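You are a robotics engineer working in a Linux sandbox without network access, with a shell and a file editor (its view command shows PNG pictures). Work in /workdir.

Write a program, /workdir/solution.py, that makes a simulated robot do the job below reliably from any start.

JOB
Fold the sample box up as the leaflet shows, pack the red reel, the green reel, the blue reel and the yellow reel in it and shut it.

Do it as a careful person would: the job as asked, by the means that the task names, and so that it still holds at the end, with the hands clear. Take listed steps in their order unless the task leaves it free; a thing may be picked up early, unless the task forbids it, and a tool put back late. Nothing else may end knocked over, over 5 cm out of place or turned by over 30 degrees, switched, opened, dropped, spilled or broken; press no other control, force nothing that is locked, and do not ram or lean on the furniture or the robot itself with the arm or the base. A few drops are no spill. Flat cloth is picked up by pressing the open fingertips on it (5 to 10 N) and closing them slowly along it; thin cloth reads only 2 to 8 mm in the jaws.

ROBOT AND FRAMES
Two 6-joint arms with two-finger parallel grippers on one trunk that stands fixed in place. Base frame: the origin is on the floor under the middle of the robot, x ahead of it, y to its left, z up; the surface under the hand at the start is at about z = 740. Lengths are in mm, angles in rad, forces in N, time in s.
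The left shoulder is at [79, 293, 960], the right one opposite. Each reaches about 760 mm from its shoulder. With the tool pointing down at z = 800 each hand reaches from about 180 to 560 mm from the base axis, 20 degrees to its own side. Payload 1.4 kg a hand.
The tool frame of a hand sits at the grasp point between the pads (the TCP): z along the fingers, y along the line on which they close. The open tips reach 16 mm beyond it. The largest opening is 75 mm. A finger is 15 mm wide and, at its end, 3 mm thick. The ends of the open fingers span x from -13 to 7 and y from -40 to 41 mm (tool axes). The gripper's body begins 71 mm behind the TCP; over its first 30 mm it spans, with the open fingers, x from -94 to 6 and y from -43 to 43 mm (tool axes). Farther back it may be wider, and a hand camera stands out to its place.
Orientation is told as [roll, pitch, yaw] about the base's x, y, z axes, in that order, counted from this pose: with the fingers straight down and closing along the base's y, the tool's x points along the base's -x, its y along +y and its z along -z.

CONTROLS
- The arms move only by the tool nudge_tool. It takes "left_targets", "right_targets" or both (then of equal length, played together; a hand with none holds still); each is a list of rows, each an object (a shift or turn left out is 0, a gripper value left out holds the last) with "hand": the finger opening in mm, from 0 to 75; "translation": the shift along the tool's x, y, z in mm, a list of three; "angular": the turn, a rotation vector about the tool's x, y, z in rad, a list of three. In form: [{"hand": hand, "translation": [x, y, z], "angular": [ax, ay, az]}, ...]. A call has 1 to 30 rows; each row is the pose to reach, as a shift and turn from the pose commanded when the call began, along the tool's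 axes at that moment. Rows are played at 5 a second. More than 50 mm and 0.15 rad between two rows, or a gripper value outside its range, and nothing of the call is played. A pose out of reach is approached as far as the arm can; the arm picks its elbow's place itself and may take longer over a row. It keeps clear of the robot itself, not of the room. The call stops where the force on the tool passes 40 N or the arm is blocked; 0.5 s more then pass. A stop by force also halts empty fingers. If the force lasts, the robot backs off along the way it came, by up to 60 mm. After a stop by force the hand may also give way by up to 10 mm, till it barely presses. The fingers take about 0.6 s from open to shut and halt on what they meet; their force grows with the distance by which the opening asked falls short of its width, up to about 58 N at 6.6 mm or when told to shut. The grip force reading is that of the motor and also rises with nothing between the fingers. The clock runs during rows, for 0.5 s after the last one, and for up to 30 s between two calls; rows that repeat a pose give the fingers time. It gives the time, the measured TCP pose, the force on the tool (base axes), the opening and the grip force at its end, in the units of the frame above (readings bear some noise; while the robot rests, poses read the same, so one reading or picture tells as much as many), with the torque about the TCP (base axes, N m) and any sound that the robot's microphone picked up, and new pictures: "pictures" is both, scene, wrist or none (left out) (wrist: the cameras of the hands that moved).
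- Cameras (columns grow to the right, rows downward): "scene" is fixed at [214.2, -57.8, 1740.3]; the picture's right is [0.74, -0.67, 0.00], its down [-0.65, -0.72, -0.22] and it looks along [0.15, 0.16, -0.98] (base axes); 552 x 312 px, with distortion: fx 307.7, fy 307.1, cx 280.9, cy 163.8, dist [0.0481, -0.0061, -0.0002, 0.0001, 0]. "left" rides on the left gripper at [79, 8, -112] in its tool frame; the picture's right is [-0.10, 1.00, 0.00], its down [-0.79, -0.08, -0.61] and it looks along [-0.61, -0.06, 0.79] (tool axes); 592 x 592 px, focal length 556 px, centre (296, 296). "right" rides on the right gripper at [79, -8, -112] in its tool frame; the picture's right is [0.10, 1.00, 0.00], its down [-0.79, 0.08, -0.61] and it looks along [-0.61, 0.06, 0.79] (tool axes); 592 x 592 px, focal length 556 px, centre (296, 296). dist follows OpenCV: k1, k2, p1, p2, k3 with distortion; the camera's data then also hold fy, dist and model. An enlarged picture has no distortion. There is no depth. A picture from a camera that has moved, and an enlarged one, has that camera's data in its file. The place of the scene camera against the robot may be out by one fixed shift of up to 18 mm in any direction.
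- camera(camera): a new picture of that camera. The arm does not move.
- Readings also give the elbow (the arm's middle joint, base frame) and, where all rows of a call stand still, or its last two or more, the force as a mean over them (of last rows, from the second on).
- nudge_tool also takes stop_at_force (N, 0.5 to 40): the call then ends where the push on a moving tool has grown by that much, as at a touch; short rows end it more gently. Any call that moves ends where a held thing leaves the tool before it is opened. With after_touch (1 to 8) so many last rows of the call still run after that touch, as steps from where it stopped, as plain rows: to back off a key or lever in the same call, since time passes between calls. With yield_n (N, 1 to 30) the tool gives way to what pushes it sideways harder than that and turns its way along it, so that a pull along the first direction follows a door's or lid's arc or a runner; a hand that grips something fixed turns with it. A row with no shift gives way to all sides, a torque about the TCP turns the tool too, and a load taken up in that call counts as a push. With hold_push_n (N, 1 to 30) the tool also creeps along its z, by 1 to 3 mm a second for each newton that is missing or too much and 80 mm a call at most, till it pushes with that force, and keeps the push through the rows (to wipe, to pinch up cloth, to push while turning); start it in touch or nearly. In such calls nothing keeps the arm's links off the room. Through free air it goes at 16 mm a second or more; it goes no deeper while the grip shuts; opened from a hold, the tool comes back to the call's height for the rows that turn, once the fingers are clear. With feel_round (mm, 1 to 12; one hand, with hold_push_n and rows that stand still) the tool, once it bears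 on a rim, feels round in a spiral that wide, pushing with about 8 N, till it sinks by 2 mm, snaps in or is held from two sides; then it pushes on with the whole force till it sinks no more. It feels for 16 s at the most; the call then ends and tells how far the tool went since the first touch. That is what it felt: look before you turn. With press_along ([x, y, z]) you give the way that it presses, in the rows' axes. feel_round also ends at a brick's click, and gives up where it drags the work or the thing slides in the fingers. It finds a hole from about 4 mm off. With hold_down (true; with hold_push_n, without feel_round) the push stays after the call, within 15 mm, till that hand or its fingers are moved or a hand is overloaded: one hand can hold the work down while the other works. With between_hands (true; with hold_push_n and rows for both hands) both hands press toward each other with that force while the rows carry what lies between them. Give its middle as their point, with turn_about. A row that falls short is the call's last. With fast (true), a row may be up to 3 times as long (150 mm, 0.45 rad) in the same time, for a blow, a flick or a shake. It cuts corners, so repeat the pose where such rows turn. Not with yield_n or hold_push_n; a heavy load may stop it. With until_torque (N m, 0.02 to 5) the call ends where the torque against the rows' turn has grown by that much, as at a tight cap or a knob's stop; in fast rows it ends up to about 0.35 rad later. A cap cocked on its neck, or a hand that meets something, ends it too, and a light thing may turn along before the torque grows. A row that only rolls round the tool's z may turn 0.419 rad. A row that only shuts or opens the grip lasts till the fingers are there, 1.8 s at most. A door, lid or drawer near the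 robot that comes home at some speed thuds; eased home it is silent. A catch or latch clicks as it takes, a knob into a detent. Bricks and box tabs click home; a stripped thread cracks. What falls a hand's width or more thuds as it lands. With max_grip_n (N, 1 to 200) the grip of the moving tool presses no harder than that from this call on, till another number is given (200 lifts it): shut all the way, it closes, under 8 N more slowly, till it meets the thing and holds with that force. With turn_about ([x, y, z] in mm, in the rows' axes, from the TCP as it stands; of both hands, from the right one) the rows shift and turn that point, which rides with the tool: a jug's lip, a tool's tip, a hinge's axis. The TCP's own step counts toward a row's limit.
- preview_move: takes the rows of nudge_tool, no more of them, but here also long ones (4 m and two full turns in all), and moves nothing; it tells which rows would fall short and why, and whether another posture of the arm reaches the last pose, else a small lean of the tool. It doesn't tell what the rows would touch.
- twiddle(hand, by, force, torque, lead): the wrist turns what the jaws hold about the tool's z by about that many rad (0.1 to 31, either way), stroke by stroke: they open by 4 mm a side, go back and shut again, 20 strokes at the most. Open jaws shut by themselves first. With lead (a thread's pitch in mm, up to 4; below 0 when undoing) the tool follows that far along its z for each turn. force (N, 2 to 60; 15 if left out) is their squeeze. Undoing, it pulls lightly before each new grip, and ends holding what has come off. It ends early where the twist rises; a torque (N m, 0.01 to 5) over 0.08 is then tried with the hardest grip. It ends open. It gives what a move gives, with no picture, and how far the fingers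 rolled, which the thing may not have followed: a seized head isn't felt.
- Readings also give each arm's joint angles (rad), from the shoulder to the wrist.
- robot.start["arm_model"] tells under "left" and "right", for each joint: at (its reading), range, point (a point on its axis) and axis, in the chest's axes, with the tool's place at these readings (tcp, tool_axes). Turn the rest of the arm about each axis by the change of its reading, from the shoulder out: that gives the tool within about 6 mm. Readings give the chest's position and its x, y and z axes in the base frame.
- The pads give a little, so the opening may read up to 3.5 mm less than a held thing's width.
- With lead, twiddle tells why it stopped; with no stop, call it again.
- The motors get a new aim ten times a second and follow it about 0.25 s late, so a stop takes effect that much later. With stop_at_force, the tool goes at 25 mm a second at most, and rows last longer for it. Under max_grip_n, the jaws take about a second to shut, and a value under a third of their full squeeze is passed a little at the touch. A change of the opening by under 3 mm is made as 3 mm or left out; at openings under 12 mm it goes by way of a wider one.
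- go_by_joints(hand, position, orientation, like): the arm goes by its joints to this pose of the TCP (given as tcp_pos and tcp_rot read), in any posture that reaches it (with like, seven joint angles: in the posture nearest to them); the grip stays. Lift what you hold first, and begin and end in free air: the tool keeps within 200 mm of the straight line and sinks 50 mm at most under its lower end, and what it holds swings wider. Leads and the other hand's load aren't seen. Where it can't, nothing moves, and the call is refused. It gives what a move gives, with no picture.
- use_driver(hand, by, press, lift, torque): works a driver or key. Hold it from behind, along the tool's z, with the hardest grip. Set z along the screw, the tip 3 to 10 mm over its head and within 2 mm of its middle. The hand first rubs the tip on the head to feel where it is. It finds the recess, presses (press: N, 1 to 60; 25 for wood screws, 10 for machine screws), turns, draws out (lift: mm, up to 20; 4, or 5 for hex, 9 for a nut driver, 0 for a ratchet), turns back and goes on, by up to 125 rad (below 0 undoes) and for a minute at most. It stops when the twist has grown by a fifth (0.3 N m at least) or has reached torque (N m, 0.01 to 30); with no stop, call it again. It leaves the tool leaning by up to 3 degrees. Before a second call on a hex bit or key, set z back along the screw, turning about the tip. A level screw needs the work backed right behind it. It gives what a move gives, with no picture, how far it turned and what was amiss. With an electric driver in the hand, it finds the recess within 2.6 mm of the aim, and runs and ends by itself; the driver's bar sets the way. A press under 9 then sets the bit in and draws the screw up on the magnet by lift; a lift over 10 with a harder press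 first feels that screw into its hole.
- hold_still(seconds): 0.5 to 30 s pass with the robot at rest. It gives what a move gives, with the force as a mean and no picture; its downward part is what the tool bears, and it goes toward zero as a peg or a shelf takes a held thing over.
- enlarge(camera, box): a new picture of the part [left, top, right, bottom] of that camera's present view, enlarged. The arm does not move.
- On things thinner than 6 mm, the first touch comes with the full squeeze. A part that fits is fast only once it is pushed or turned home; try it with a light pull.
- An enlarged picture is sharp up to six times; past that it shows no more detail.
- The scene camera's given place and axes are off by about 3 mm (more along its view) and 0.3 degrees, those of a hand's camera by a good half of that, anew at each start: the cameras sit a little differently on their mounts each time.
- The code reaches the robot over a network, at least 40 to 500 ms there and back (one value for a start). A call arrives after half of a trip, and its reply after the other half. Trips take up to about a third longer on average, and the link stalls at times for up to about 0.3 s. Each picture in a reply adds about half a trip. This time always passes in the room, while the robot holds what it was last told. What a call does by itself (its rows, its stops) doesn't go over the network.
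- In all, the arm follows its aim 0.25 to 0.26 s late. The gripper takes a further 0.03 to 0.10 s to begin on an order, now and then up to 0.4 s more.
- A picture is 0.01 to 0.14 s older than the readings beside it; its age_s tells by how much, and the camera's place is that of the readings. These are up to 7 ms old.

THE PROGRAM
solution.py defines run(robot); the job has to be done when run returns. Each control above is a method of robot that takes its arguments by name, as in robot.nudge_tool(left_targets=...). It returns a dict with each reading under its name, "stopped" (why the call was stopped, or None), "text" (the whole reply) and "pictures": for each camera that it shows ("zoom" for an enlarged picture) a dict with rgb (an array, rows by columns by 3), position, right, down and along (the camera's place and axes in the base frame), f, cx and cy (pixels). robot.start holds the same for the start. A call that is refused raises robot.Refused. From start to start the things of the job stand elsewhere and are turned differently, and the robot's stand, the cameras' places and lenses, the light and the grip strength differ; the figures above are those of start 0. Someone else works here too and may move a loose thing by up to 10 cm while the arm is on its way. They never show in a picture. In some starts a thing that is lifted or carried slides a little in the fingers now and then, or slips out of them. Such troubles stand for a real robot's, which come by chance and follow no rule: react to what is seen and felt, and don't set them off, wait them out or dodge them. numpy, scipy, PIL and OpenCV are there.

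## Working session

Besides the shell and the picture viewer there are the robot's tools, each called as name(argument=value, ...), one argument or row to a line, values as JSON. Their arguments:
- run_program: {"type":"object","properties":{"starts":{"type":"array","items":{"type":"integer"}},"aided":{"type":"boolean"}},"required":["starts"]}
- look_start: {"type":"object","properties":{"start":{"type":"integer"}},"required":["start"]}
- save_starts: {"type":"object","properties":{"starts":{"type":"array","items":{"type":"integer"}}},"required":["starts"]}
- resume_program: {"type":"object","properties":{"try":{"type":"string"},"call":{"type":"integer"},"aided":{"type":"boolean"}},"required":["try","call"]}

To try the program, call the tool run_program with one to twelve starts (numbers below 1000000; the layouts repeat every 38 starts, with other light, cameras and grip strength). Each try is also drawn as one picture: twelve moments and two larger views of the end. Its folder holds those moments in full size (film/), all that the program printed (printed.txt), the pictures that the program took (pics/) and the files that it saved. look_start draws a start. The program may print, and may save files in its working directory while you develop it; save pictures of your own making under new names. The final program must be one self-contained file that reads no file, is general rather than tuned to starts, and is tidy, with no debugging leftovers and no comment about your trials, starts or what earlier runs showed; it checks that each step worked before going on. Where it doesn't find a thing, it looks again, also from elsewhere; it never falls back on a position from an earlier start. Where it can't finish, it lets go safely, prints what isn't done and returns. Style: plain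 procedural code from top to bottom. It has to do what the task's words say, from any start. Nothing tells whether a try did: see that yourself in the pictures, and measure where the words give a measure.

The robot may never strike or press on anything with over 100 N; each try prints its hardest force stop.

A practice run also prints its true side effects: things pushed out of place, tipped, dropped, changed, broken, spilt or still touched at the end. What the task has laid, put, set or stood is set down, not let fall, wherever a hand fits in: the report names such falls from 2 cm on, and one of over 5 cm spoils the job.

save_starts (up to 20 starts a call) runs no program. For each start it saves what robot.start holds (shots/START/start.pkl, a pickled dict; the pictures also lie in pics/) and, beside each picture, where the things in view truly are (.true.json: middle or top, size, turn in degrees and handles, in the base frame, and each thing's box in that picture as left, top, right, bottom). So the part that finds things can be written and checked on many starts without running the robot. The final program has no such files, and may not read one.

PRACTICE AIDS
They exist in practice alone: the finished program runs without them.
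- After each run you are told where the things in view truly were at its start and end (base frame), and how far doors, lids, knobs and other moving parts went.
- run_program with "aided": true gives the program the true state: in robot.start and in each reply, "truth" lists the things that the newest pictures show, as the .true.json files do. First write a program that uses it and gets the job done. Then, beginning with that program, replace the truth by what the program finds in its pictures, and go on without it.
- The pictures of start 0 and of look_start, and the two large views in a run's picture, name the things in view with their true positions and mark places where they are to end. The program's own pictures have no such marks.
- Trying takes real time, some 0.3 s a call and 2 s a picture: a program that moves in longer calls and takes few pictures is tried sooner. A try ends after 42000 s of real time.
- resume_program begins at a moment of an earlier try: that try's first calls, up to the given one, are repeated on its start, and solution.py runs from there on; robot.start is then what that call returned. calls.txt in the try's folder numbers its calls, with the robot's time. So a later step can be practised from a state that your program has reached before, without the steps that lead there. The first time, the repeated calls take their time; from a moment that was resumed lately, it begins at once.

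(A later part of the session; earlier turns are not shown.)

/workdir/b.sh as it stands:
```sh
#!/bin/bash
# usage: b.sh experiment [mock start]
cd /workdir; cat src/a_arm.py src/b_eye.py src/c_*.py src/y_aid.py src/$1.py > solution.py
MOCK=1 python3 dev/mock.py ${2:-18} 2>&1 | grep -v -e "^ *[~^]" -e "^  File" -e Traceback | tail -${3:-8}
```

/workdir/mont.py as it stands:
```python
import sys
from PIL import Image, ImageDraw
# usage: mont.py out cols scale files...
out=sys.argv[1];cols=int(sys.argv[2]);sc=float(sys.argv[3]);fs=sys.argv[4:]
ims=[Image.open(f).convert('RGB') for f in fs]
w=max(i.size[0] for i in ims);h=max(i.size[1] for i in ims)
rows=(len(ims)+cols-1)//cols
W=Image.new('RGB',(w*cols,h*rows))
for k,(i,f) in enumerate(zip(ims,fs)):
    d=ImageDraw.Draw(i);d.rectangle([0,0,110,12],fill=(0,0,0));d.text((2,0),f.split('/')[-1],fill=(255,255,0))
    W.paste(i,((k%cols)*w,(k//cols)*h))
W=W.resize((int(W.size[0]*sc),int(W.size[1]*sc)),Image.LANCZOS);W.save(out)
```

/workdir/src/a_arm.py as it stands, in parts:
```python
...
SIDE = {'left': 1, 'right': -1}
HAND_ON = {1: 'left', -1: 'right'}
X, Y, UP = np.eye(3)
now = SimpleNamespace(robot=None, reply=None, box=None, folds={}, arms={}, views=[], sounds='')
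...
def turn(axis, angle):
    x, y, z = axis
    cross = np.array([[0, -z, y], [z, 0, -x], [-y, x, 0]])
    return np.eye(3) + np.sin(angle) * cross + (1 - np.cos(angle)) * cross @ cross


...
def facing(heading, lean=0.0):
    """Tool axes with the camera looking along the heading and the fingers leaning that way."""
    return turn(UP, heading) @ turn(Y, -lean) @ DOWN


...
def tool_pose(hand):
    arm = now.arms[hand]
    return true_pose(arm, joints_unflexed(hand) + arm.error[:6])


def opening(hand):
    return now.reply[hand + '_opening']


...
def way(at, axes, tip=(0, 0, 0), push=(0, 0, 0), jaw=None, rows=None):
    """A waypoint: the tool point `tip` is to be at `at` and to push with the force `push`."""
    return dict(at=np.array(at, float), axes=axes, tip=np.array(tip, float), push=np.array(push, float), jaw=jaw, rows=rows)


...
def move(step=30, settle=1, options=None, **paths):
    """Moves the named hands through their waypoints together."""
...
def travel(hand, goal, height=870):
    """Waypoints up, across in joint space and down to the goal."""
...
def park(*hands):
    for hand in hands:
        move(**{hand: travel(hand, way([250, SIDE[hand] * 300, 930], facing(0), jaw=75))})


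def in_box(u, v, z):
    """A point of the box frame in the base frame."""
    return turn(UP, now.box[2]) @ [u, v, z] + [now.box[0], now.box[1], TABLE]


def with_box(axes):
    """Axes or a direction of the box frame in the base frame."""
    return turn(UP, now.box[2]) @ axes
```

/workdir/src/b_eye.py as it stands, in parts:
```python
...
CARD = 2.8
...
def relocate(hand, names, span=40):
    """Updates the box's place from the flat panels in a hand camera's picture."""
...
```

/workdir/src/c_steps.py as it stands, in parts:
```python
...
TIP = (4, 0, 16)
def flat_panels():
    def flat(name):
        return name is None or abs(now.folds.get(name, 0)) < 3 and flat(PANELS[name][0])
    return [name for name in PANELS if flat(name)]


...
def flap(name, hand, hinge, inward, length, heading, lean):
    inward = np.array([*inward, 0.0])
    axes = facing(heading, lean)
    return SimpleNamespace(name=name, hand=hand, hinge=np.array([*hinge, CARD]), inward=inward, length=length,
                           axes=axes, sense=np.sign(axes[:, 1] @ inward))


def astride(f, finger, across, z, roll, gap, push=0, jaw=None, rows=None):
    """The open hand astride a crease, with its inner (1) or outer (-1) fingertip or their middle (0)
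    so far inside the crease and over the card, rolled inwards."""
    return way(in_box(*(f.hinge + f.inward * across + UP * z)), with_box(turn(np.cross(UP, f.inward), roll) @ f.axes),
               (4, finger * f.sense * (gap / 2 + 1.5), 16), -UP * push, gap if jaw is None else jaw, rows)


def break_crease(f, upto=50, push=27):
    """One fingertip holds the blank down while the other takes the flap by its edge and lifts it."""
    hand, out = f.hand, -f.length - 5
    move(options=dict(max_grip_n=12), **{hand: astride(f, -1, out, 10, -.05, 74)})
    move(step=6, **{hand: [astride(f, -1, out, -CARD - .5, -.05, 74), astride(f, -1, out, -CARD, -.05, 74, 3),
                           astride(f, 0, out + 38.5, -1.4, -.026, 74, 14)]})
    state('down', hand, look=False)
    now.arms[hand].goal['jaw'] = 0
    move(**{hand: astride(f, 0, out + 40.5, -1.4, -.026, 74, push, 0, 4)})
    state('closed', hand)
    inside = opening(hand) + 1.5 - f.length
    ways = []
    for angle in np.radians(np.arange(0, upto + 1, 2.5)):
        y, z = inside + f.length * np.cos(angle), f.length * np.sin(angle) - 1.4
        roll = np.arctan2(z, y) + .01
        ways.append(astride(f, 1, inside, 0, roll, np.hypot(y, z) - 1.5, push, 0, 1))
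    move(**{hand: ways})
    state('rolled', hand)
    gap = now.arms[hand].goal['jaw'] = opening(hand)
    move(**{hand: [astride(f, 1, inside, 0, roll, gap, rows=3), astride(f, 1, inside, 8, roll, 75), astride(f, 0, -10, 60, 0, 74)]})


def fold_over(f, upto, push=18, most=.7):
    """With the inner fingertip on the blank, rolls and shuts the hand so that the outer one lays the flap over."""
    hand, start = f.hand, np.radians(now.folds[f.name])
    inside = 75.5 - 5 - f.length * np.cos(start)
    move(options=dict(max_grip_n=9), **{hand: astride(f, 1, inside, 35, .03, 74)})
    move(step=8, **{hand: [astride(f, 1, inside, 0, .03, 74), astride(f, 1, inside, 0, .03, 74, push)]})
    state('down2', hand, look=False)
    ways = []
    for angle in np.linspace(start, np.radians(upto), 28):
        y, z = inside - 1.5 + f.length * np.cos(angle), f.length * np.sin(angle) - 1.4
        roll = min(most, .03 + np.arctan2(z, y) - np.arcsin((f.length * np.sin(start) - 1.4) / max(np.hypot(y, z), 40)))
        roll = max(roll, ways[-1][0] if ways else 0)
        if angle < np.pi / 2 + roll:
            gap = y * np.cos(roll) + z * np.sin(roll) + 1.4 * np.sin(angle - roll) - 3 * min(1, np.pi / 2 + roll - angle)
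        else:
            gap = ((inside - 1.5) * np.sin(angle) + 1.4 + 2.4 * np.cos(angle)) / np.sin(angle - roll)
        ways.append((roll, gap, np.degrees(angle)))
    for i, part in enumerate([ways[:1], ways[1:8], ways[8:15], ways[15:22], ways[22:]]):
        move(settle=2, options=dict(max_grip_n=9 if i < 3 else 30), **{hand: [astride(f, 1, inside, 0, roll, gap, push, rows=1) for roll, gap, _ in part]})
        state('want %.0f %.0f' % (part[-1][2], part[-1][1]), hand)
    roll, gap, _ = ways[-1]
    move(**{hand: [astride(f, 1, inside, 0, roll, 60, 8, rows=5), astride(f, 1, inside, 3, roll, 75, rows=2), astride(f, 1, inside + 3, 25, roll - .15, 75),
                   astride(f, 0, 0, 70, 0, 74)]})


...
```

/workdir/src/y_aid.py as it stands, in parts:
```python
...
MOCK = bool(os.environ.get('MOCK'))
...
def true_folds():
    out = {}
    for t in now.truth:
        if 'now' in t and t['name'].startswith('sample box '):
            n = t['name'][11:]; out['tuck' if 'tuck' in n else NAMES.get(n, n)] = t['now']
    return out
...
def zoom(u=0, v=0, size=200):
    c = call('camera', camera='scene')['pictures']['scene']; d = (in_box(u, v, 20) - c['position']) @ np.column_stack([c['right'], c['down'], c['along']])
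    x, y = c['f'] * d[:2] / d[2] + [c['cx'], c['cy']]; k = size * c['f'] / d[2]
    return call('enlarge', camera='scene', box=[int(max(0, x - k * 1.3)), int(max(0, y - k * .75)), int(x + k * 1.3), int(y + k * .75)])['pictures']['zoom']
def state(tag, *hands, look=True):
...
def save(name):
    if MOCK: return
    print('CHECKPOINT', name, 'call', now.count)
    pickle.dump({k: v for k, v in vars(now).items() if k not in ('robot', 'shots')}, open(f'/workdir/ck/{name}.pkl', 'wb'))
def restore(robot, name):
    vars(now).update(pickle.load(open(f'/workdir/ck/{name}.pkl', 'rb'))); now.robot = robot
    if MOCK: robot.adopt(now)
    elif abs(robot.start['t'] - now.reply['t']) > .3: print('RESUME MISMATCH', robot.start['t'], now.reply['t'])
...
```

resume_program(
  try="036_start3",
  call=44,
  aided=true,
)

```text
start 3: the program crashed; ended at 159 s after 30 calls; force stops 0; side effects: sample box is still touched; sample box right side is still touched; picture: runs/037_start3/film.png
truly, at the start (base frame, mm): sample box middle [421.0, 24.0, 741.0], turned -106.0 degrees; reel middle [497.0, 382.0, 754.0], turned -3.0 degrees; sample box inside top [423.0, 24.0, 743.0], turned -106.0 degrees; reel middle [502.0, 472.0, 754.0], turned -3.0 degrees; reel middle [479.0, -225.0, 754.0], turned -111.0 degrees; reel middle [563.0, -257.0, 754.0], turned -111.0 degrees; sample box right front ear middle [298.0, -50.0, 741.0], turned to -0.0 degrees (shut 90.0, open 0.0); sample box right side middle [392.0, -77.0, 741.0], turned to -0.0 degrees (shut 90.0, open 0.0); sample box left front ear middle [357.0, 153.0, 741.0], turned to -0.0 degrees (shut 90.0, open 0.0); sample box front wall middle [329.0, 51.0, 741.0], turned to -0.0 degrees (shut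 90.0, open 0.0); sample box right back ear middle [483.0, -104.0, 741.0], turned to 0.0 degrees (shut 90.0, open 0.0); sample box wall top middle [303.0, 59.0, 741.0], turned to -0.0 degrees (shut 90.0, open 0.0); sample box inner wall middle [277.0, 66.0, 741.0], turned to 0.0 degrees (shut 90.0, open 0.0); sample box left side middle [451.0, 126.0, 741.0], turned to -0.0 degrees (shut 90.0, open 0.0); sample box back wall middle [513.0, -3.0, 741.0], turned to -0.0 degrees (shut 90.0, open 0.0); second sample tray middle [521.0, -241.0, 746.0], turned -111.0 degrees
truly, at the end (base frame, mm): sample box middle [354.0, -20.0, 741.0], turned -98.0 degrees; reel middle [497.0, 382.0, 754.0], turned -3.0 degrees; sample box inside top [356.0, -21.0, 743.0], turned -98.0 degrees; reel middle [502.0, 472.0, 754.0], turned -3.0 degrees; reel middle [483.0, -243.0, 754.0], turned -107.0 degrees; reel middle [569.0, -271.0, 754.0], turned -107.0 degrees; sample box right side middle [340.0, -125.0, 742.0], turned to 0.2 degrees (shut 90.0, open 0.0); sample box right back ear middle [434.0, -138.0, 742.0], turned to 0.4 degrees (shut 90.0, open 0.0); sample box right front ear middle [243.0, -111.0, 742.0], turned to 0.1 degrees (shut 90.0, open 0.0); sample box back wall middle [449.0, -34.0, 742.0], turned to 0.0 degrees (shut 90.0, open 0.0); sample box front wall middle [259.0, -7.0, 742.0], turned to 0.1 degrees (shut 90.0, open 0.0); sample box wall top middle [232.0, -3.0, 742.0], turned to -0.0 degrees (shut 90.0, open 0.0); sample box inner wall middle [206.0, 0.0, 742.0], turned to -0.0 degrees (shut 90.0, open 0.0); sample box right lid wing middle [528.0, -141.0, 742.0], turned to 0.0 degrees (shut 90.0, open 0.0); sample box left side middle [368.0, 79.0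, 756.0], turned to 38.3 degrees (shut 90.0, open 0.0); sample box lid middle [539.0, -46.0, 742.0], turned to -0.0 degrees (shut 90.0, open 0.0)
truly, parts that move: sample box right front ear turns from 90 (shut) to 0 (open) degrees: -0 at the start, -0 to 0.1 on the way, 0.1 at the end; sample box right side turns from 90 (shut) to 0 (open) degrees: -0 at the start, -0 to 0.2 on the way, 0.2 at the end; sample box left front ear turns from 90 (shut) to 0 (open) degrees: -0 at the start, -0 to -0 on the way, 0 at the end; sample box front wall turns from 90 (shut) to 0 (open) degrees: -0 at the start, -0 to 0.1 on the way, 0.1 at the end; sample box right back ear turns from 90 (shut) to 0 (open) degrees: 0 at the start, 0 to 0.4 on the way, 0.4 at the end; sample box wall top turns from 90 (shut) to 0 (open) degrees: -0 at the start, -0 to -0 on the way, -0 at the end; sample box inner wall turns from 90 (shut) to 0 (open) degrees: 0 at the start, 0 to 0 on the way, -0 at the end; sample box left side turns from 90 (shut) to 0 (open) degrees: -0 at the start, -0 to 73.7 on the way, 38.3 at the end
  . match right 172 193
  . box [359.6  11.3] -10.3
down #48 r e[-1,3,1] F[3,7,12] o74.8 g0 | 360,8,741 y-10 t0  
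closed #50 r e[-3,3,0] F[2,6,25] o70.5 g9 | 360,8,741 y-10 t0  
rolled #52 r e[-2,10,2] F[3,7,21] o60.1 g8 | 360,8,741 y-10 t0 ls=49 
broken #54 r e[-3,0,2] F[-4,-7,0] o75.0 g0 | 359,7,742 y-9 t0 ls=22 
  . match right 101 120
  . box [358.3  10.4] -10.0
CHECKPOINT b_left_side call 55
down2 #57 r e[-3,2,-1] F[0,0,20] o74.9 g0 | 359,7,741 y-9 t0 ls=22 
want 22 67 #59 r e[-3,4,-1] F[2,4,17] o70.2 g7 | 359,7,741 y-9 t0 ls=22 
want 54 61 #61 r e[-3,6,0] F[1,4,15] o61.0 g1 | 359,7,741 y-9 t0 ls=54 
want 86 50 #63 r e[-6,8,2] F[2,6,12] o49.3 g4 | 357,0,741 y-9 t0 ls=71 
want 118 30 #65 r e[-8,14,12] F[-1,3,22] o33.7 g20 | 355,-14,741 y-8 t0 ls=65 
want 145 15 #67 r e[-10,16,17] F[-4,-1,27] o24.4 g26 | 355,-13,741 y-8 t0 ls=74 
folded #69 r e[-1,1,2] F[-4,-6,-1] o75.0 g0 | 355,-20,742 y-8 t0 ls=38 
  . match right 220 227
  . box [353.1 -19.3] -8.8
down #73 r e[-5,-2,-2] F[-1,-4,14] o74.8 g0 | 355,-20,741 y-8 t0 ls=38 
   TEXT ['t: 159.2', "right hand out of reach, approached as far as the arm can: row 3 (row 3: the arm would meet the robot's body; short by 15.0 mm and 0.052 rad)", "right joints allow a turn about the tool's z of: [1.222, 0.0]"]
Traceback (most recent call last):
  File "solution.py", line 663, in run
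    raise_flap(flap('right side', 'right', (10, -81.5), (0, 1), 46.6, 0, .4), 145)
    ~~~~~~~~~~^^^^^^^^^^^^^^^^^^^^^^^^^^^^^^^^^^^^^^^^^^^^^^^^^^^^^^^^^^^^^^^^^^^^
  File "solution.py", line 592, in raise_flap
    break_crease(f)
    ~~~~~~~~~~~~^^^
  File "solution.py", line 549, in break_crease
    move(**{hand: astride(f, 0, out + 40.5, -1.4, -.026, 74, push, 0, 4)})
    ~~~~^^^^^^^^^^^^^^^^^^^^^^^^^^^^^^^^^^^^^^^^^^^^^^^^^^^^^^^^^^^^^^^^^^
  File "solution.py", line 211, in move
    play({hand: path[first:first + 30] for hand, path in fine.items()}, options or {})
    ~~~~^^^^^^^^^^^^^^^^^^^^^^^^^^^^^^^^^^^^^^^^^^^^^^^^^^^^^^^^^^^^^^^^^^^^^^^^^^^^^^
  File "solution.py", line 228, in play
    raise Trouble(f"a move was cut short: {reply['stopped'] or 'out of reach'}")
<run_path>.Trouble: a move was cut short: out of reach
```

```bash
cd /workdir; python3 - <<'E'
s=open('src/c_steps.py').read()
i=s.index('def fold_over');
s=s[:i]+'''def stroke(f, upto, push=13, most=.66):
    """With the inner fingertip on the blank, rolls and shuts the hand so that the outer one lays the flap over."""
    hand, start = f.hand, np.radians(now.folds[f.name])
    inside = 75.5 - 6 - f.length * np.cos(start)
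    move(options=dict(max_grip_n=7), **{hand: astride(f, 1, inside, 10 + f.length * np.sin(start), .03, 74)})
    move(step=10, **{hand: [astride(f, 1, inside, 0, .03, 74), astride(f, 1, inside, 0, .03, 74, push)]})
    by_edge, by_face, roll = [], [], 0
    for angle in np.radians(np.arange(now.folds[f.name], upto + 3.9, 4).clip(0, upto)):
        y, z = inside - 1.5 + f.length * np.cos(angle), f.length * np.sin(angle) - 1.4
        roll = np.clip(.03 + np.arctan2(z, y) - np.arcsin((f.length * np.sin(start) - 1.4) / max(np.hypot(y, z), f.length)), roll, most)
        if angle < np.pi / 2 + roll:
            gap = y * np.cos(roll) + z * np.sin(roll) + 1.4 * np.sin(angle - roll)
            by_edge.append(astride(f, 1, inside, 0, roll, gap, push, gap - 5 * min(1, 2 * (np.pi / 2 + roll - angle)), 1))
        else:
            gap = ((inside - 1.5) * np.sin(angle) + 1.4 + 2.4 * np.cos(angle)) / np.sin(angle - roll)
            by_face.append(astride(f, 1, inside, 0, roll, gap, push + min(8, 1.5 * len(by_face)), rows=1))
    for part in by_edge[:1] * 3, by_edge[1:10], by_edge[10:]:
        if part:
            move(**{hand: part}); state('edge %.0f' % part[-1]['jaw'], hand)
    if by_face:
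        move(settle=3, options=dict(max_grip_n=25), **{hand: by_face}); state('face %.0f' % by_face[-1]['jaw'], hand)
    move(**{hand: [astride(f, 1, inside, 0, roll, 75, 6, rows=6), astride(f, 1, inside, 3, roll, 75, rows=2),
                   astride(f, 1, inside + 3, 25, roll - .2, 75), astride(f, 1, inside, 60, 0, 74)]})


def truth_folds(name, guess):
    state('now'); now.folds = true_folds() if not MOCK else dict(now.folds, **{name: guess})


def raise_flap(f, *strokes):
    hand = f.hand
    move(settle=2, **{hand: travel(hand, astride(f, 0, -10, 75, 0, 74), 840)})
    relocate(hand, flat_panels())
    if now.folds.get(f.name, 0) < 10:
        break_crease(f); truth_folds(f.name, 23)
        relocate(hand, flat_panels())
    for upto in strokes:
        stroke(f, upto); truth_folds(f.name, upto / 2)

'''
open('src/c_steps.py','w').write(s)
E
cat > src/e2.py <<'E'
def run(robot):
    restore(robot, 'b_left_side')
    raise_flap(flap('left side', 'right', (10, 81.5), (0, -1), 46.6, 0, .35), 85, 142)
    raise_flap(flap('right side', 'right', (30, -81.5), (0, 1), 46.6, 0, .27), 85, 142)
    park('right'); zoom(); save('sides')
E
./b.sh e2 3
```

```text
mock ok 36 calls
```

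resume_program(
  try="037_start3",
  call=55,
  aided=true,
)

```text
start 3: the program ran to its end; ended at 218 s after 60 calls; force stops 0; side effects: none; picture: runs/038_start3/film.png
truly, at the start (base frame, mm): sample box middle [421.0, 24.0, 741.0], turned -106.0 degrees; reel middle [497.0, 382.0, 754.0], turned -3.0 degrees; sample box inside top [423.0, 24.0, 743.0], turned -106.0 degrees; reel middle [502.0, 472.0, 754.0], turned -3.0 degrees; reel middle [479.0, -225.0, 754.0], turned -111.0 degrees; reel middle [563.0, -257.0, 754.0], turned -111.0 degrees; sample box right front ear middle [298.0, -50.0, 741.0], turned to -0.0 degrees (shut 90.0, open 0.0); sample box right side middle [392.0, -77.0, 741.0], turned to -0.0 degrees (shut 90.0, open 0.0); sample box left front ear middle [357.0, 153.0, 741.0], turned to -0.0 degrees (shut 90.0, open 0.0); sample box front wall middle [329.0, 51.0, 741.0], turned to -0.0 degrees (shut 90.0, open 0.0); sample box right back ear middle [483.0, -104.0, 741.0], turned to 0.0 degrees (shut 90.0, open 0.0); sample box wall top middle [303.0, 59.0, 741.0], turned to -0.0 degrees (shut 90.0, open 0.0); sample box inner wall middle [277.0, 66.0, 741.0], turned to 0.0 degrees (shut 90.0, open 0.0); sample box left side middle [451.0, 126.0, 741.0], turned to -0.0 degrees (shut 90.0, open 0.0); sample box back wall middle [513.0, -3.0, 741.0], turned to -0.0 degrees (shut 90.0, open 0.0); second sample tray middle [521.0, -241.0, 746.0], turned -111.0 degrees
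truly, at the end (base frame, mm): sample box middle [354.0, -3.0, 742.0], turned -98.0 degrees; reel middle [497.0, 382.0, 754.0], turned -3.0 degrees; sample box inside top [356.0, -3.0, 743.0], turned -98.0 degrees; reel middle [502.0, 472.0, 754.0], turned -3.0 degrees; reel middle [481.0, -238.0, 754.0], turned -108.0 degrees; reel middle [567.0, -266.0, 754.0], turned -107.0 degrees; sample box left front ear middle [273.0, 114.0, 752.0], turned to -0.0 degrees (shut 90.0, open 0.0); sample box right front ear middle [243.0, -91.0, 750.0], turned to 0.0 degrees (shut 90.0, open 0.0); sample box right side middle [339.0, -105.0, 750.0], turned to 21.7 degrees (shut 90.0, open 0.0); sample box left side middle [369.0, 100.0, 752.0], turned to 24.8 degrees (shut 90.0, open 0.0); sample box right back ear middle [433.0, -119.0, 751.0], turned to 0.6 degrees (shut 90.0, open 0.0); second sample tray middle [524.0, -254.0, 746.0], turned -107.0 degrees; sample box inner wall middle [206.0, 19.0, 742.0], turned to -0.0 degrees (shut 90.0, open 0.0); first sample tray middle [500.0, 427.0, 746.0], turned -3.0 degrees; sample box wall top middle [232.0, 15.0, 742.0], turned to -0.0 degrees (shut 90.0, open 0.0); sample box front wall middle [259.0, 11.0, 742.0], turned to 0.0 degrees (shut 90.0, open 0.0)
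truly, parts that move: sample box right front ear turns from 90 (shut) to 0 (open) degrees: -0 at the start, -0 to -0 on the way, 0 at the end; sample box right side turns from 90 (shut) to 0 (open) degrees: -0 at the start, -0 to 48.9 on the way, 21.7 at the end; sample box left front ear turns from 90 (shut) to 0 (open) degrees: -0 at the start, -0 to -0 on the way, -0 at the end; sample box front wall turns from 90 (shut) to 0 (open) degrees: -0 at the start, -0 to -0 on the way, 0 at the end; sample box right back ear turns from 90 (shut) to 0 (open) degrees: 0 at the start, 0 to 0.6 on the way, 0.6 at the end; sample box wall top turns from 90 (shut) to 0 (open) degrees: -0 at the start, -0 to -0 on the way, -0 at the end; sample box inner wall turns from 90 (shut) to 0 (open) degrees: 0 at the start, 0 to 0 on the way, -0 at the end; sample box left side turns from 90 (shut) to 0 (open) degrees: -0 at the start, -0 to 50.8 on the way, 24.8 at the end
  . match right 102 118
  . box [359.1   9.3] -10.0
edge 64 #61 r e[-2,3,0] F[1,0,9] o65.7 g4 | 359,6,741 y-9 t0 ls=24 
edge 57 #63 r e[-3,8,-1] F[3,5,9] o56.6 g0 | 359,5,741 y-9 t0 ls=48 
edge 46 #65 r e[-6,6,0] F[4,5,8] o46.3 g3 | 354,-11,741 y-8 t0 ls=51 
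now #67 | 353,-11,742 y-8 t0 ls=25 
edge 64 #71 r e[0,0,0] F[2,4,13] o65.8 g0 | 354,-11,741 y-8 t0 ls=25 
edge 56 #73 r e[0,1,-1] F[2,3,10] o55.6 g0 | 354,-10,741 y-8 t0 ls=25 
edge 23 #75 r e[-2,4,1] F[1,3,13] o21.4 g0 | 353,-10,741 y-8 t0 ls=25 
face 16 #77 r e[-4,6,2] F[1,4,18] o16.1 g0 | 353,-10,741 y-8 t0 ls=25 
now #79 | 353,-11,742 y-8 t0 ls=25 
  . match right 168 176
  . box [353.5 -10.3] -8.9
down #83 r e[-3,-1,-3] F[-1,-3,13] o74.6 g0 | 353,-11,741 y-8 t0 ls=25 
closed #85 r e[-5,0,-4] F[-1,-3,26] o68.8 g13 | 353,-11,741 y-8 t0 ls=25 
rolled #87 r e[-5,-4,-1] F[-1,-4,28] o59.3 g7 | 353,-11,741 y-8 t0 rs=49 ls=25 
now #89 | 353,-10,742 y-8 t0 rs=21 ls=25 
  . match right 107 108
  . box [351.1 -10.9] -8.6
edge 64 #94 r e[-2,-2,-3] F[1,1,12] o64.2 g5 | 353,-12,741 y-8 t0 rs=22 ls=25 
edge 57 #96 r e[-4,-7,-3] F[-2,-4,12] o56.9 g0 | 353,-9,741 y-8 t0 rs=42 ls=25 
edge 46 #98 r e[-5,-11,-2] F[-2,-7,11] o46.7 g0 | 354,-5,741 y-8 t0 rs=22 ls=25 
now #100 | 354,-5,742 y-8 t0 rs=22 ls=25 
edge 64 #104 r e[-4,0,-3] F[-1,-1,12] o62.8 g0 | 354,-7,741 y-8 t0 rs=22 ls=25 
edge 57 #106 r e[-4,-5,-3] F[-2,-5,12] o56.2 g1 | 354,-6,741 y-8 t0 rs=37 ls=25 
edge 21 #108 r e[-5,-12,-1] F[-2,-6,13] o20.4 g0 | 354,-3,741 y-8 t0 rs=22 ls=25 
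face 15 #110 r e[-5,-13,1] F[-2,-6,20] o16.0 g0 | 354,-3,741 y-8 t0 rs=22 ls=25 
now #112 | 354,-3,742 y-8 t0 rs=22 ls=25 
CHECKPOINT sides call 115
```

```bash
cd /workdir; python3 - <<'E'
s=open('src/c_steps.py').read()
s=s.replace("gap - 5 * min(1, 2 * (np.pi / 2 + roll - angle)), 1))","0, 1))")
s=s.replace("def stroke(f, upto, push=13, most=.66):","def stroke(f, upto, push=22, most=.6):").replace("max_grip_n=7","max_grip_n=9")
s=s.replace("state('edge %.0f' % part[-1]['jaw'], hand)","state('edge %.0f' % (abs(part[-1]['tip'][1]) * 2 - 3), hand)")
s=s.replace("for part in by_edge[:1] * 3, by_edge[1:10], by_edge[10:]:","now.arms[hand].goal['jaw'] = 0\n    for part in by_edge[:1] * 3, by_edge[1:8], by_edge[8:15], by_edge[15:]:")
s=s.replace("    move(**{hand: [astride(f, 1, inside, 0, roll, 75, 6, rows=6)","    now.arms[hand].goal['jaw'] = opening(hand)\n    move(**{hand: [astride(f, 1, inside, 0, roll, 75, 6, rows=6)")
s=s.replace("push + min(8, 1.5 * len(by_face))","push")
open('src/c_steps.py','w').write(s)
E
cat > src/e2.py <<'E'
def run(robot):
    restore(robot, 'b_left_side')
    raise_flap(flap('left side', 'right', (10, 81.5), (0, -1), 46.6, 0, .3), 120, 142)
    raise_flap(flap('right side', 'right', (10, -81.5), (0, 1), 46.6, 0, .27), 120, 142)
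    park('right'); zoom(); save('sides')
E
./b.sh e2 3
```

```text
mock ok 38 calls
```

resume_program(
  try="037_start3",
  call=55,
  aided=true,
)

```text
start 3: the program crashed; ended at 219 s after 62 calls; force stops 0; side effects: sample box right side is still touched; picture: runs/039_start3/film.png
truly, at the start (base frame, mm): sample box middle [421.0, 24.0, 741.0], turned -106.0 degrees; reel middle [497.0, 382.0, 754.0], turned -3.0 degrees; sample box inside top [423.0, 24.0, 743.0], turned -106.0 degrees; reel middle [502.0, 472.0, 754.0], turned -3.0 degrees; reel middle [479.0, -225.0, 754.0], turned -111.0 degrees; reel middle [563.0, -257.0, 754.0], turned -111.0 degrees; sample box right front ear middle [298.0, -50.0, 741.0], turned to -0.0 degrees (shut 90.0, open 0.0); sample box right side middle [392.0, -77.0, 741.0], turned to -0.0 degrees (shut 90.0, open 0.0); sample box left front ear middle [357.0, 153.0, 741.0], turned to -0.0 degrees (shut 90.0, open 0.0); sample box front wall middle [329.0, 51.0, 741.0], turned to -0.0 degrees (shut 90.0, open 0.0); sample box right back ear middle [483.0, -104.0, 741.0], turned to 0.0 degrees (shut 90.0, open 0.0); sample box wall top middle [303.0, 59.0, 741.0], turned to -0.0 degrees (shut 90.0, open 0.0); sample box inner wall middle [277.0, 66.0, 741.0], turned to 0.0 degrees (shut 90.0, open 0.0); sample box left side middle [451.0, 126.0, 741.0], turned to -0.0 degrees (shut 90.0, open 0.0); sample box back wall middle [513.0, -3.0, 741.0], turned to -0.0 degrees (shut 90.0, open 0.0); second sample tray middle [521.0, -241.0, 746.0], turned -111.0 degrees
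truly, at the end (base frame, mm): sample box middle [352.0, -10.0, 743.0], turned -97.0 degrees; reel middle [497.0, 382.0, 754.0], turned -3.0 degrees; reel middle [502.0, 472.0, 754.0], turned -3.0 degrees; reel middle [481.0, -241.0, 754.0], turned -107.0 degrees; reel middle [568.0, -268.0, 754.0], turned -106.0 degrees; sample box right side middle [342.0, -88.0, 768.0], turned to 95.0 degrees (shut 90.0, open 0.0); sample box right back ear middle [437.0, -100.0, 768.0], turned to 0.2 degrees (shut 90.0, open 0.0); sample box back wall middle [447.0, -22.0, 743.0], turned to 0.1 degrees (shut 90.0, open 0.0); sample box front wall middle [257.0, 2.0, 743.0], turned to 0.6 degrees (shut 90.0, open 0.0); sample box wall top middle [230.0, 6.0, 743.0], turned to -0.0 degrees (shut 90.0, open 0.0); sample box left side middle [365.0, 85.0, 761.0], turned to 53.5 degrees (shut 90.0, open 0.0); sample box inner wall middle [204.0, 9.0, 744.0], turned to -0.0 degrees (shut 90.0, open 0.0); sample box right lid wing middle [528.0, -128.0, 745.0], turned to 0.0 degrees (shut 90.0, open 0.0); sample box left back ear middle [459.0, 73.0, 761.0], turned to 0.0 degrees (shut 90.0, open 0.0); sample box lid middle [537.0, -34.0, 743.0], turned to 0.1 degrees (shut 90.0, open 0.0); sample box left front ear middle [268.0, 98.0, 761.0], turned to -0.0 degrees (shut 90.0, open 0.0)
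truly, parts that move: sample box right front ear turns from 90 (shut) to 0 (open) degrees: -0 at the start, -0 to 0.1 on the way, 0.1 at the end; sample box right side turns from 90 (shut) to 0 (open) degrees: -0 at the start, -0 to 95 on the way, 95 at the end; sample box left front ear turns from 90 (shut) to 0 (open) degrees: -0 at the start, -0 to -0 on the way, -0 at the end; sample box front wall turns from 90 (shut) to 0 (open) degrees: -0 at the start, -0 to 0.8 on the way, 0.6 at the end; sample box right back ear turns from 90 (shut) to 0 (open) degrees: 0 at the start, 0 to 0.6 on the way, 0.2 at the end; sample box wall top turns from 90 (shut) to 0 (open) degrees: -0 at the start, -0 to -0 on the way, -0 at the end; sample box inner wall turns from 90 (shut) to 0 (open) degrees: 0 at the start, 0 to 0 on the way, -0 at the end; sample box left side turns from 90 (shut) to 0 (open) degrees: -0 at the start, -0 to 101.9 on the way, 53.5 at the end
-8.8
down #87 r e[-3,-2,-2] F[-1,-4,13] o74.8 g0 | 351,-18,741 y-8 t0 ls=54 
closed #89 r e[-5,-1,-4] F[0,-3,26] o67.2 g9 | 350,-19,741 y-8 t0 ls=54 
rolled #91 r e[-5,-15,-3] F[0,0,25] o46.9 g6 | 350,-18,741 y-8 t0 rs=41 ls=54 
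now #93 | 352,-12,742 y-9 t0 rs=19 ls=54 
  . match right 107 110
  . box [349.9 -13. ] -9.2
edge 69 #98 r e[-4,0,-2] F[0,-1,21] o65.0 g10 | 352,-13,741 y-9 t0 rs=19 ls=54 
edge 64 #100 r e[-4,-4,-3] F[-2,-3,21] o57.9 g8 | 352,-13,741 y-9 t0 rs=45 ls=54 
edge 55 #102 r e[-6,-15,-2] F[-2,-5,20] o47.8 g6 | 352,-12,741 y-9 t0 rs=59 ls=54 
edge 24 #104 r e[-6,-29,7] F[3,-2,23] o43.6 g10 | 352,-8,741 y-9 t0 rs=56 ls=54 
now #106 | 353,-7,742 y-9 t0 rs=29 ls=54 
edge 69 #110 r e[-2,2,-3] F[-1,0,20] o60.8 g6 | 353,-8,741 y-9 t0 rs=29 ls=54 
edge 63 #112 r e[-3,-4,-4] F[-1,-2,20] o51.1 g7 | 353,-8,741 y-9 t0 rs=52 ls=54 
edge 52 #114 r e[-5,-16,-3] F[-1,-5,21] o41.2 g6 | 353,-6,741 y-9 t0 rs=65 ls=54 
edge 26 #116 r e[-6,-28,7] F[-2,-8,23] o40.3 g11 | 353,-6,741 y-9 t0 rs=68 ls=54 
   TEXT ['t: 219.0', "right joints allow a turn about the tool's z of: [1.047, -3.142]", 'stopped in row 9 (right hand): the held thing left the tool; the commanded pose is now the measured one']
Traceback (most recent call last):
  File "solution.py", line 668, in run
    raise_flap(flap('right side', 'right', (10, -81.5), (0, 1), 46.6, 0, .27), 120, 142)
    ~~~~~~~~~~^^^^^^^^^^^^^^^^^^^^^^^^^^^^^^^^^^^^^^^^^^^^^^^^^^^^^^^^^^^^^^^^^^^^^^^^^^
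  File "solution.py", line 602, in raise_flap
    stroke(f, upto); truth_folds(f.name, upto / 2)
    ~~~~~~^^^^^^^^^
  File "solution.py", line 584, in stroke
    move(settle=3, options=dict(max_grip_n=25), **{hand: by_face}); state('face %.0f' % by_face[-1]['jaw'], hand)
    ~~~~^^^^^^^^^^^^^^^^^^^^^^^^^^^^^^^^^^^^^^^^^^^^^^^^^^^^^^^^^^
  File "solution.py", line 211, in move
    play({hand: path[first:first + 30] for hand, path in fine.items()}, options or {})
    ~~~~^^^^^^^^^^^^^^^^^^^^^^^^^^^^^^^^^^^^^^^^^^^^^^^^^^^^^^^^^^^^^^^^^^^^^^^^^^^^^^
  File "solution.py", line 228, in play
    raise Trouble(f"a move was cut short: {reply['stopped'] or 'out of reach'}")
<run_path>.Trouble: a move was cut short: stopped in row 9 (right hand): the held thing left the tool; the commanded pose is now the measured one
```

```bash
cd /workdir; head -18 runs/039_start3/printed.txt | cut -c1-150; ls runs/039_start3 runs/039_start3/film
```

```text
  . match right 102 121
  . box [359.    9.7] -9.9
edge 69 #61 r e[-1,1,-1] F[2,3,20] o71.1 g10 | 359,7,741 y-9 t0 ls=23 
edge 64 #63 r e[-2,4,-2] F[1,5,19] o60.5 g8 | 359,7,741 y-9 t0 ls=51 
edge 54 #65 r e[-4,11,0] F[3,6,14] o50.1 g8 | 358,3,741 y-9 t0 ls=67 
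edge 25 #67 r e[-5,20,8] F[2,7,16] o46.9 g5 | 357,-4,741 y-9 t0 ls=64 
now #69 | 355,-7,742 y-8 t0 ls=34 
edge 69 #73 r e[-3,-6,-1] F[-3,-4,21] o57.9 g6 | 355,-6,741 y-8 t0 ls=34 
edge 62 #75 r e[-3,-1,-3] F[1,3,19] o47.8 g7 | 355,-6,741 y-8 t0 ls=56 
edge 50 #77 r e[-5,8,-2] F[1,5,16] o35.8 g10 | 353,-12,741 y-8 t0 ls=70 
edge 27 #79 r e[-5,16,5] F[1,8,16] o35.1 g6 | 353,-13,741 y-8 t0 ls=76 
face 18 #81 r e[-6,8,1] F[1,6,18] o17.7 g0 | 352,-16,741 y-9 t0 ls=102 
now #83 | 351,-18,742 y-8 t0 ls=54 
  . match right 201 210
  . box [350.3 -17.7] -8.8
down #87 r e[-3,-2,-2] F[-1,-4,13] o74.8 g0 | 351,-18,741 y-8 t0 ls=54 
closed #89 r e[-5,-1,-4] F[0,-3,26] o67.2 g9 | 350,-19,741 y-8 t0 ls=54 
rolled #91 r e[-5,-15,-3] F[0,0,25] o46.9 g6 | 350,-18,741 y-8 t0 rs=41 ls=54 
runs/039_start3:
calls.txt
film
film.png
pics
printed.txt
solution.py

runs/039_start3/film:
00_132s.png
01_141s.png
02_147s.png
03_158s.png
04_163s.png
05_169s.png
06_183s.png
07_191s.png
08_196s.png
09_208s.png
10_213s.png
11_219s.png
```

```bash
cd /workdir; ls runs/039_start3/pics | grep -v json | grep right; python3 mont.py pics/a.png 3 0.75 $(ls runs/039_start3/pics/*right.png | tail -2) runs/039_start3/film/11_219s.png
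```

```text
075_right.png
077_right.png
105_right.png
114_right.png
```

View /workdir/pics/a.png

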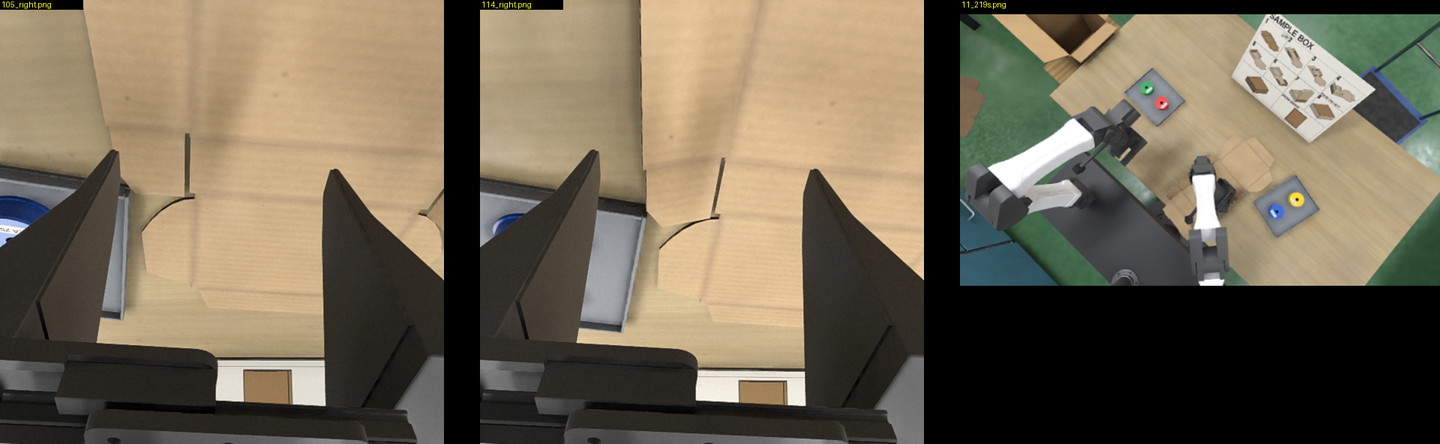

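```bash
cd /workdir; python3 - <<'E'
s=open('src/c_steps.py').read()
s=s.replace("def stroke(f, upto, push=22, most=.6):","def stroke(f, upto, push=25, most=.66):").replace("max_grip_n=9","max_grip_n=5")
s=s.replace("(4, finger * f.sense * (gap / 2 + 1.5), 16), -UP * push,","(4, finger * f.sense * (gap / 2 + 1.5), 16), (with_box(f.inward) * .25 * max(roll, 0) - UP) * push,")
s=s.replace("by_edge[1:8], by_edge[8:15], by_edge[15:]","by_edge[1:7], by_edge[7:12], by_edge[12:17], by_edge[17:]")
s=s.replace("state('edge %.0f' % (abs(part[-1]['tip'][1]) * 2 - 3), hand)","state('edge %.0f roll %.0f/%.0f' % (abs(part[-1]['tip'][1]) * 2 - 3, np.degrees(np.arcsin(part[-1]['axes'][2, 1])), np.degrees(np.arcsin(tool_pose(hand)[1][2, 1]))), hand)")
open('src/c_steps.py','w').write(s)
E
cat > src/e2.py <<'E'
def run(robot):
    restore(robot, 'b_left_side')
    raise_flap(flap('left side', 'right', (10, 81.5), (0, -1), 46.6, 0, .25), 85, 142)
E
./b.sh e2 3
```

```text
   MOCK 14 right {'platform'} [260. -83. 663.]
   MOCK 15 right {'platform'} [257. -88. 660.]
mock ok 17 calls
```

resume_program(
  try="037_start3",
  call=55,
  aided=true,
)

```text
start 3: the program crashed; ended at 145 s after 11 calls; force stops 0; side effects: none; picture: runs/040_start3/film.png
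truly, at the start (base frame, mm): sample box middle [421.0, 24.0, 741.0], turned -106.0 degrees; reel middle [497.0, 382.0, 754.0], turned -3.0 degrees; sample box inside top [423.0, 24.0, 743.0], turned -106.0 degrees; reel middle [502.0, 472.0, 754.0], turned -3.0 degrees; reel middle [479.0, -225.0, 754.0], turned -111.0 degrees; reel middle [563.0, -257.0, 754.0], turned -111.0 degrees; sample box right front ear middle [298.0, -50.0, 741.0], turned to -0.0 degrees (shut 90.0, open 0.0); sample box right side middle [392.0, -77.0, 741.0], turned to -0.0 degrees (shut 90.0, open 0.0); sample box left front ear middle [357.0, 153.0, 741.0], turned to -0.0 degrees (shut 90.0, open 0.0); sample box front wall middle [329.0, 51.0, 741.0], turned to -0.0 degrees (shut 90.0, open 0.0); sample box right back ear middle [483.0, -104.0, 741.0], turned to 0.0 degrees (shut 90.0, open 0.0); sample box wall top middle [303.0, 59.0, 741.0], turned to -0.0 degrees (shut 90.0, open 0.0); sample box inner wall middle [277.0, 66.0, 741.0], turned to 0.0 degrees (shut 90.0, open 0.0); sample box left side middle [451.0, 126.0, 741.0], turned to -0.0 degrees (shut 90.0, open 0.0); sample box back wall middle [513.0, -3.0, 741.0], turned to -0.0 degrees (shut 90.0, open 0.0); second sample tray middle [521.0, -241.0, 746.0], turned -111.0 degrees
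truly, at the end (base frame, mm): sample box middle [353.0, -10.0, 742.0], turned -98.0 degrees; reel middle [497.0, 382.0, 754.0], turned -3.0 degrees; reel middle [502.0, 472.0, 754.0], turned -3.0 degrees; reel middle [481.0, -237.0, 754.0], turned -108.0 degrees; reel middle [567.0, -265.0, 754.0], turned -108.0 degrees; sample box left side middle [367.0, 90.0, 755.0], turned to 33.4 degrees (shut 90.0, open 0.0); sample box left back ear middle [461.0, 77.0, 755.0], turned to 0.0 degrees (shut 90.0, open 0.0); sample box left front ear middle [271.0, 104.0, 755.0], turned to 0.0 degrees (shut 90.0, open 0.0); sample box back wall middle [447.0, -24.0, 742.0], turned to 0.0 degrees (shut 90.0, open 0.0); sample box front wall middle [258.0, 3.0, 742.0], turned to 0.0 degrees (shut 90.0, open 0.0); sample box wall top middle [231.0, 7.0, 742.0], turned to -0.0 degrees (shut 90.0, open 0.0); sample box left lid wing middle [553.0, 57.0, 742.0], turned to 0.0 degrees (shut 90.0, open 0.0); sample box inner wall middle [204.0, 11.0, 742.0], turned to -0.0 degrees (shut 90.0, open 0.0); sample box right side middle [338.0, -115.0, 742.0], turned to 0.1 degrees (shut 90.0, open 0.0); sample box lid middle [537.0, -37.0, 742.0], turned to -0.0 degrees (shut 90.0, open 0.0); sample box right back ear middle [432.0, -128.0, 742.0], turned to 0.6 degrees (shut 90.0, open 0.0)
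truly, parts that move: sample box right front ear turns from 90 (shut) to 0 (open) degrees: -0 at the start, -0 to -0 on the way, -0 at the end; sample box right side turns from 90 (shut) to 0 (open) degrees: -0 at the start, -0 to 0.1 on the way, 0.1 at the end; sample box left front ear turns from 90 (shut) to 0 (open) degrees: -0 at the start, -0 to -0 on the way, 0 at the end; sample box front wall turns from 90 (shut) to 0 (open) degrees: -0 at the start, -0 to -0 on the way, 0 at the end; sample box right back ear turns from 90 (shut) to 0 (open) degrees: 0 at the start, 0 to 0.6 on the way, 0.6 at the end; sample box wall top turns from 90 (shut) to 0 (open) degrees: -0 at the start, -0 to -0 on the way, -0 at the end; sample box inner wall turns from 90 (shut) to 0 (open) degrees: 0 at the start, 0 to 0 on the way, -0 at the end; sample box left side turns from 90 (shut) to 0 (open) degrees: -0 at the start, -0 to 61.7 on the way, 33.4 at the end
  . match right 103 121
  . box [359.   10.2] -9.9
edge 69 roll 2/2 #61 r e[-2,2,0] F[2,2,22] o67.2 g10 | 359,7,741 y-9 t0 ls=23 
edge 65 roll 17/18 #63 r e[-2,6,-1] F[2,6,23] o60.5 g6 | 359,6,741 y-9 t0 ls=45 
edge 59 roll 30/32 #65 r e[-3,11,0] F[5,10,20] o53.0 g8 | 359,5,741 y-9 t0 ls=62 
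   TEXT ['t: 145.4', "right joints allow a turn about the tool's z of: [0.873, -3.142]", 'stops so far: 1', 'stopped in row 6 (right hand): the arm was blocked; the commanded pose is now the measured one']
Traceback (most recent call last):
  File "solution.py", line 667, in run
    raise_flap(flap('left side', 'right', (10, 81.5), (0, -1), 46.6, 0, .25), 85, 142)
    ~~~~~~~~~~^^^^^^^^^^^^^^^^^^^^^^^^^^^^^^^^^^^^^^^^^^^^^^^^^^^^^^^^^^^^^^^^^^^^^^^^
  File "solution.py", line 602, in raise_flap
    stroke(f, upto); truth_folds(f.name, upto / 2)
    ~~~~~~^^^^^^^^^
  File "solution.py", line 582, in stroke
    move(**{hand: part}); state('edge %.0f roll %.0f/%.0f' % (abs(part[-1]['tip'][1]) * 2 - 3, np.degrees(np.arcsin(part[-1]['axes'][2, 1])), np.degrees(np.arcsin(tool_pose(hand)[1][2, 1]))), hand)
    ~~~~^^^^^^^^^^^^^^^^
  File "solution.py", line 211, in move
    play({hand: path[first:first + 30] for hand, path in fine.items()}, options or {})
    ~~~~^^^^^^^^^^^^^^^^^^^^^^^^^^^^^^^^^^^^^^^^^^^^^^^^^^^^^^^^^^^^^^^^^^^^^^^^^^^^^^
  File "solution.py", line 228, in play
    raise Trouble(f"a move was cut short: {reply['stopped'] or 'out of reach'}")
<run_path>.Trouble: a move was cut short: stopped in row 6 (right hand): the arm was blocked; the commanded pose is now the measured one
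```

```bash
cd /workdir; python3 - <<'E'
s=open('src/c_steps.py').read()
s=s.replace("(with_box(f.inward) * .25 * max(roll, 0) - UP) * push,","-UP * push,")
i=s.index('def stroke');
s=s[:i]+'''def hold_down(hand, u, v, push=14, lean=.5):
    """Presses the blank on the table with two open fingertips, leaning away from the other hand."""
    axes = with_box(facing(-1.4 * SIDE[hand], lean))
    move(**{hand: travel(hand, way(in_box(u, v, 60), axes, TIP, jaw=75), 840)})
    move(step=12, **{hand: [way(in_box(u, v, 2), axes, TIP), way(in_box(u, v, 2), axes, TIP, -UP * push)]})


def lift_off(hand, height=70):
    w = now.arms[hand].goal
    move(**{hand: [way(w['at'], w['axes'], w['tip']), way(w['at'] + UP * height, w['axes'], w['tip'])]})


def sweep(f, upto, roll=-.15, gap=40, last=5):
    """The outer finger's pad takes the raised flap by its edge and carries it over, then its tip presses it down."""
    hand, start = f.hand, now.folds[f.name]
    axes = with_box(turn(np.cross(UP, f.inward), roll) @ f.axes)

    def pad(across, z, push=(0, 0)):
        return way(in_box(*(f.hinge + f.inward * across + UP * (z - CARD / 2))), axes, (4, -f.sense * gap / 2, 16),
                   with_box(f.inward * push[0] + UP * push[1]), gap)

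    def on_arc(degrees, force):
        a = np.radians(degrees)
        out, normal = np.array([-np.cos(a), np.sin(a)]), np.array([np.sin(a), np.cos(a)])
        depth = np.interp(degrees, [50, 85], [f.length * np.sin(np.radians(start)) - 4, 11])
        along = out if a > np.pi / 2 + roll else np.array([np.sin(roll), np.cos(roll)])
        return pad(*(out * f.length - normal * CARD / 2 - along * depth), force * (normal if degrees > 90 else np.array([1, .3 * normal[1]])))

    first = on_arc(start, 0)
    outside = dict(first, at=first['at'] - with_box(f.inward) * 9)
    move(step=12, **{hand: [dict(outside, at=outside['at'] + UP * 40), outside, first, on_arc(start, 3)]})
    state('touch', hand)
    angles = np.linspace(start, upto, int((upto - start) / 5))
    for part in np.array_split(angles, 4):
        move(**{hand: [on_arc(a, np.interp(a, [start, 60, upto - 15, upto], [3, 4, 4.5, last])) for a in part]})
        state('arc %.0f' % part[-1], hand)
    move(**{hand: [on_arc(a, np.interp(a, [upto - 40, upto], [0, 3])) for a in np.arange(upto, 55, -12)] + [pad(-f.length * .6, f.length + 25)]})


def truth_folds(name, guess):
    state('now'); now.folds = true_folds() if not MOCK else dict(now.folds, **{name: guess})


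def raise_flap(f, hold, upto, **k):
    hand = f.hand
    move(settle=2, **{hand: travel(hand, astride(f, 0, -10, 75, 0, 74), 840)})
    relocate(hand, flat_panels())
    if now.folds.get(f.name, 0) < 10:
        break_crease(f); truth_folds(f.name, 23)
        relocate(hand, flat_panels())
    other = HAND_ON[-SIDE[hand]]
    hold_down(other, *hold); state('hold', other)
    sweep(f, upto, **k); lift_off(other); truth_folds(f.name, upto / 2)

'''
open('src/c_steps.py','w').write(s)
E
cat > src/e2.py <<'E'
def run(robot):
    restore(robot, 'b_left_side'); park('right')
    raise_flap(flap('left side', 'left', (10, 81.5), (0, -1), 46.6, 0, .15), (10, -48), 143, last=9)
    park('left')
    raise_flap(flap('right side', 'right', (10, -81.5), (0, 1), 46.6, 0, .22), (10, 48), 143, last=9)
    park('right', 'left'); zoom(); save('sides')
E
./b.sh e2 3
```

```text
mock ok 31 calls
```

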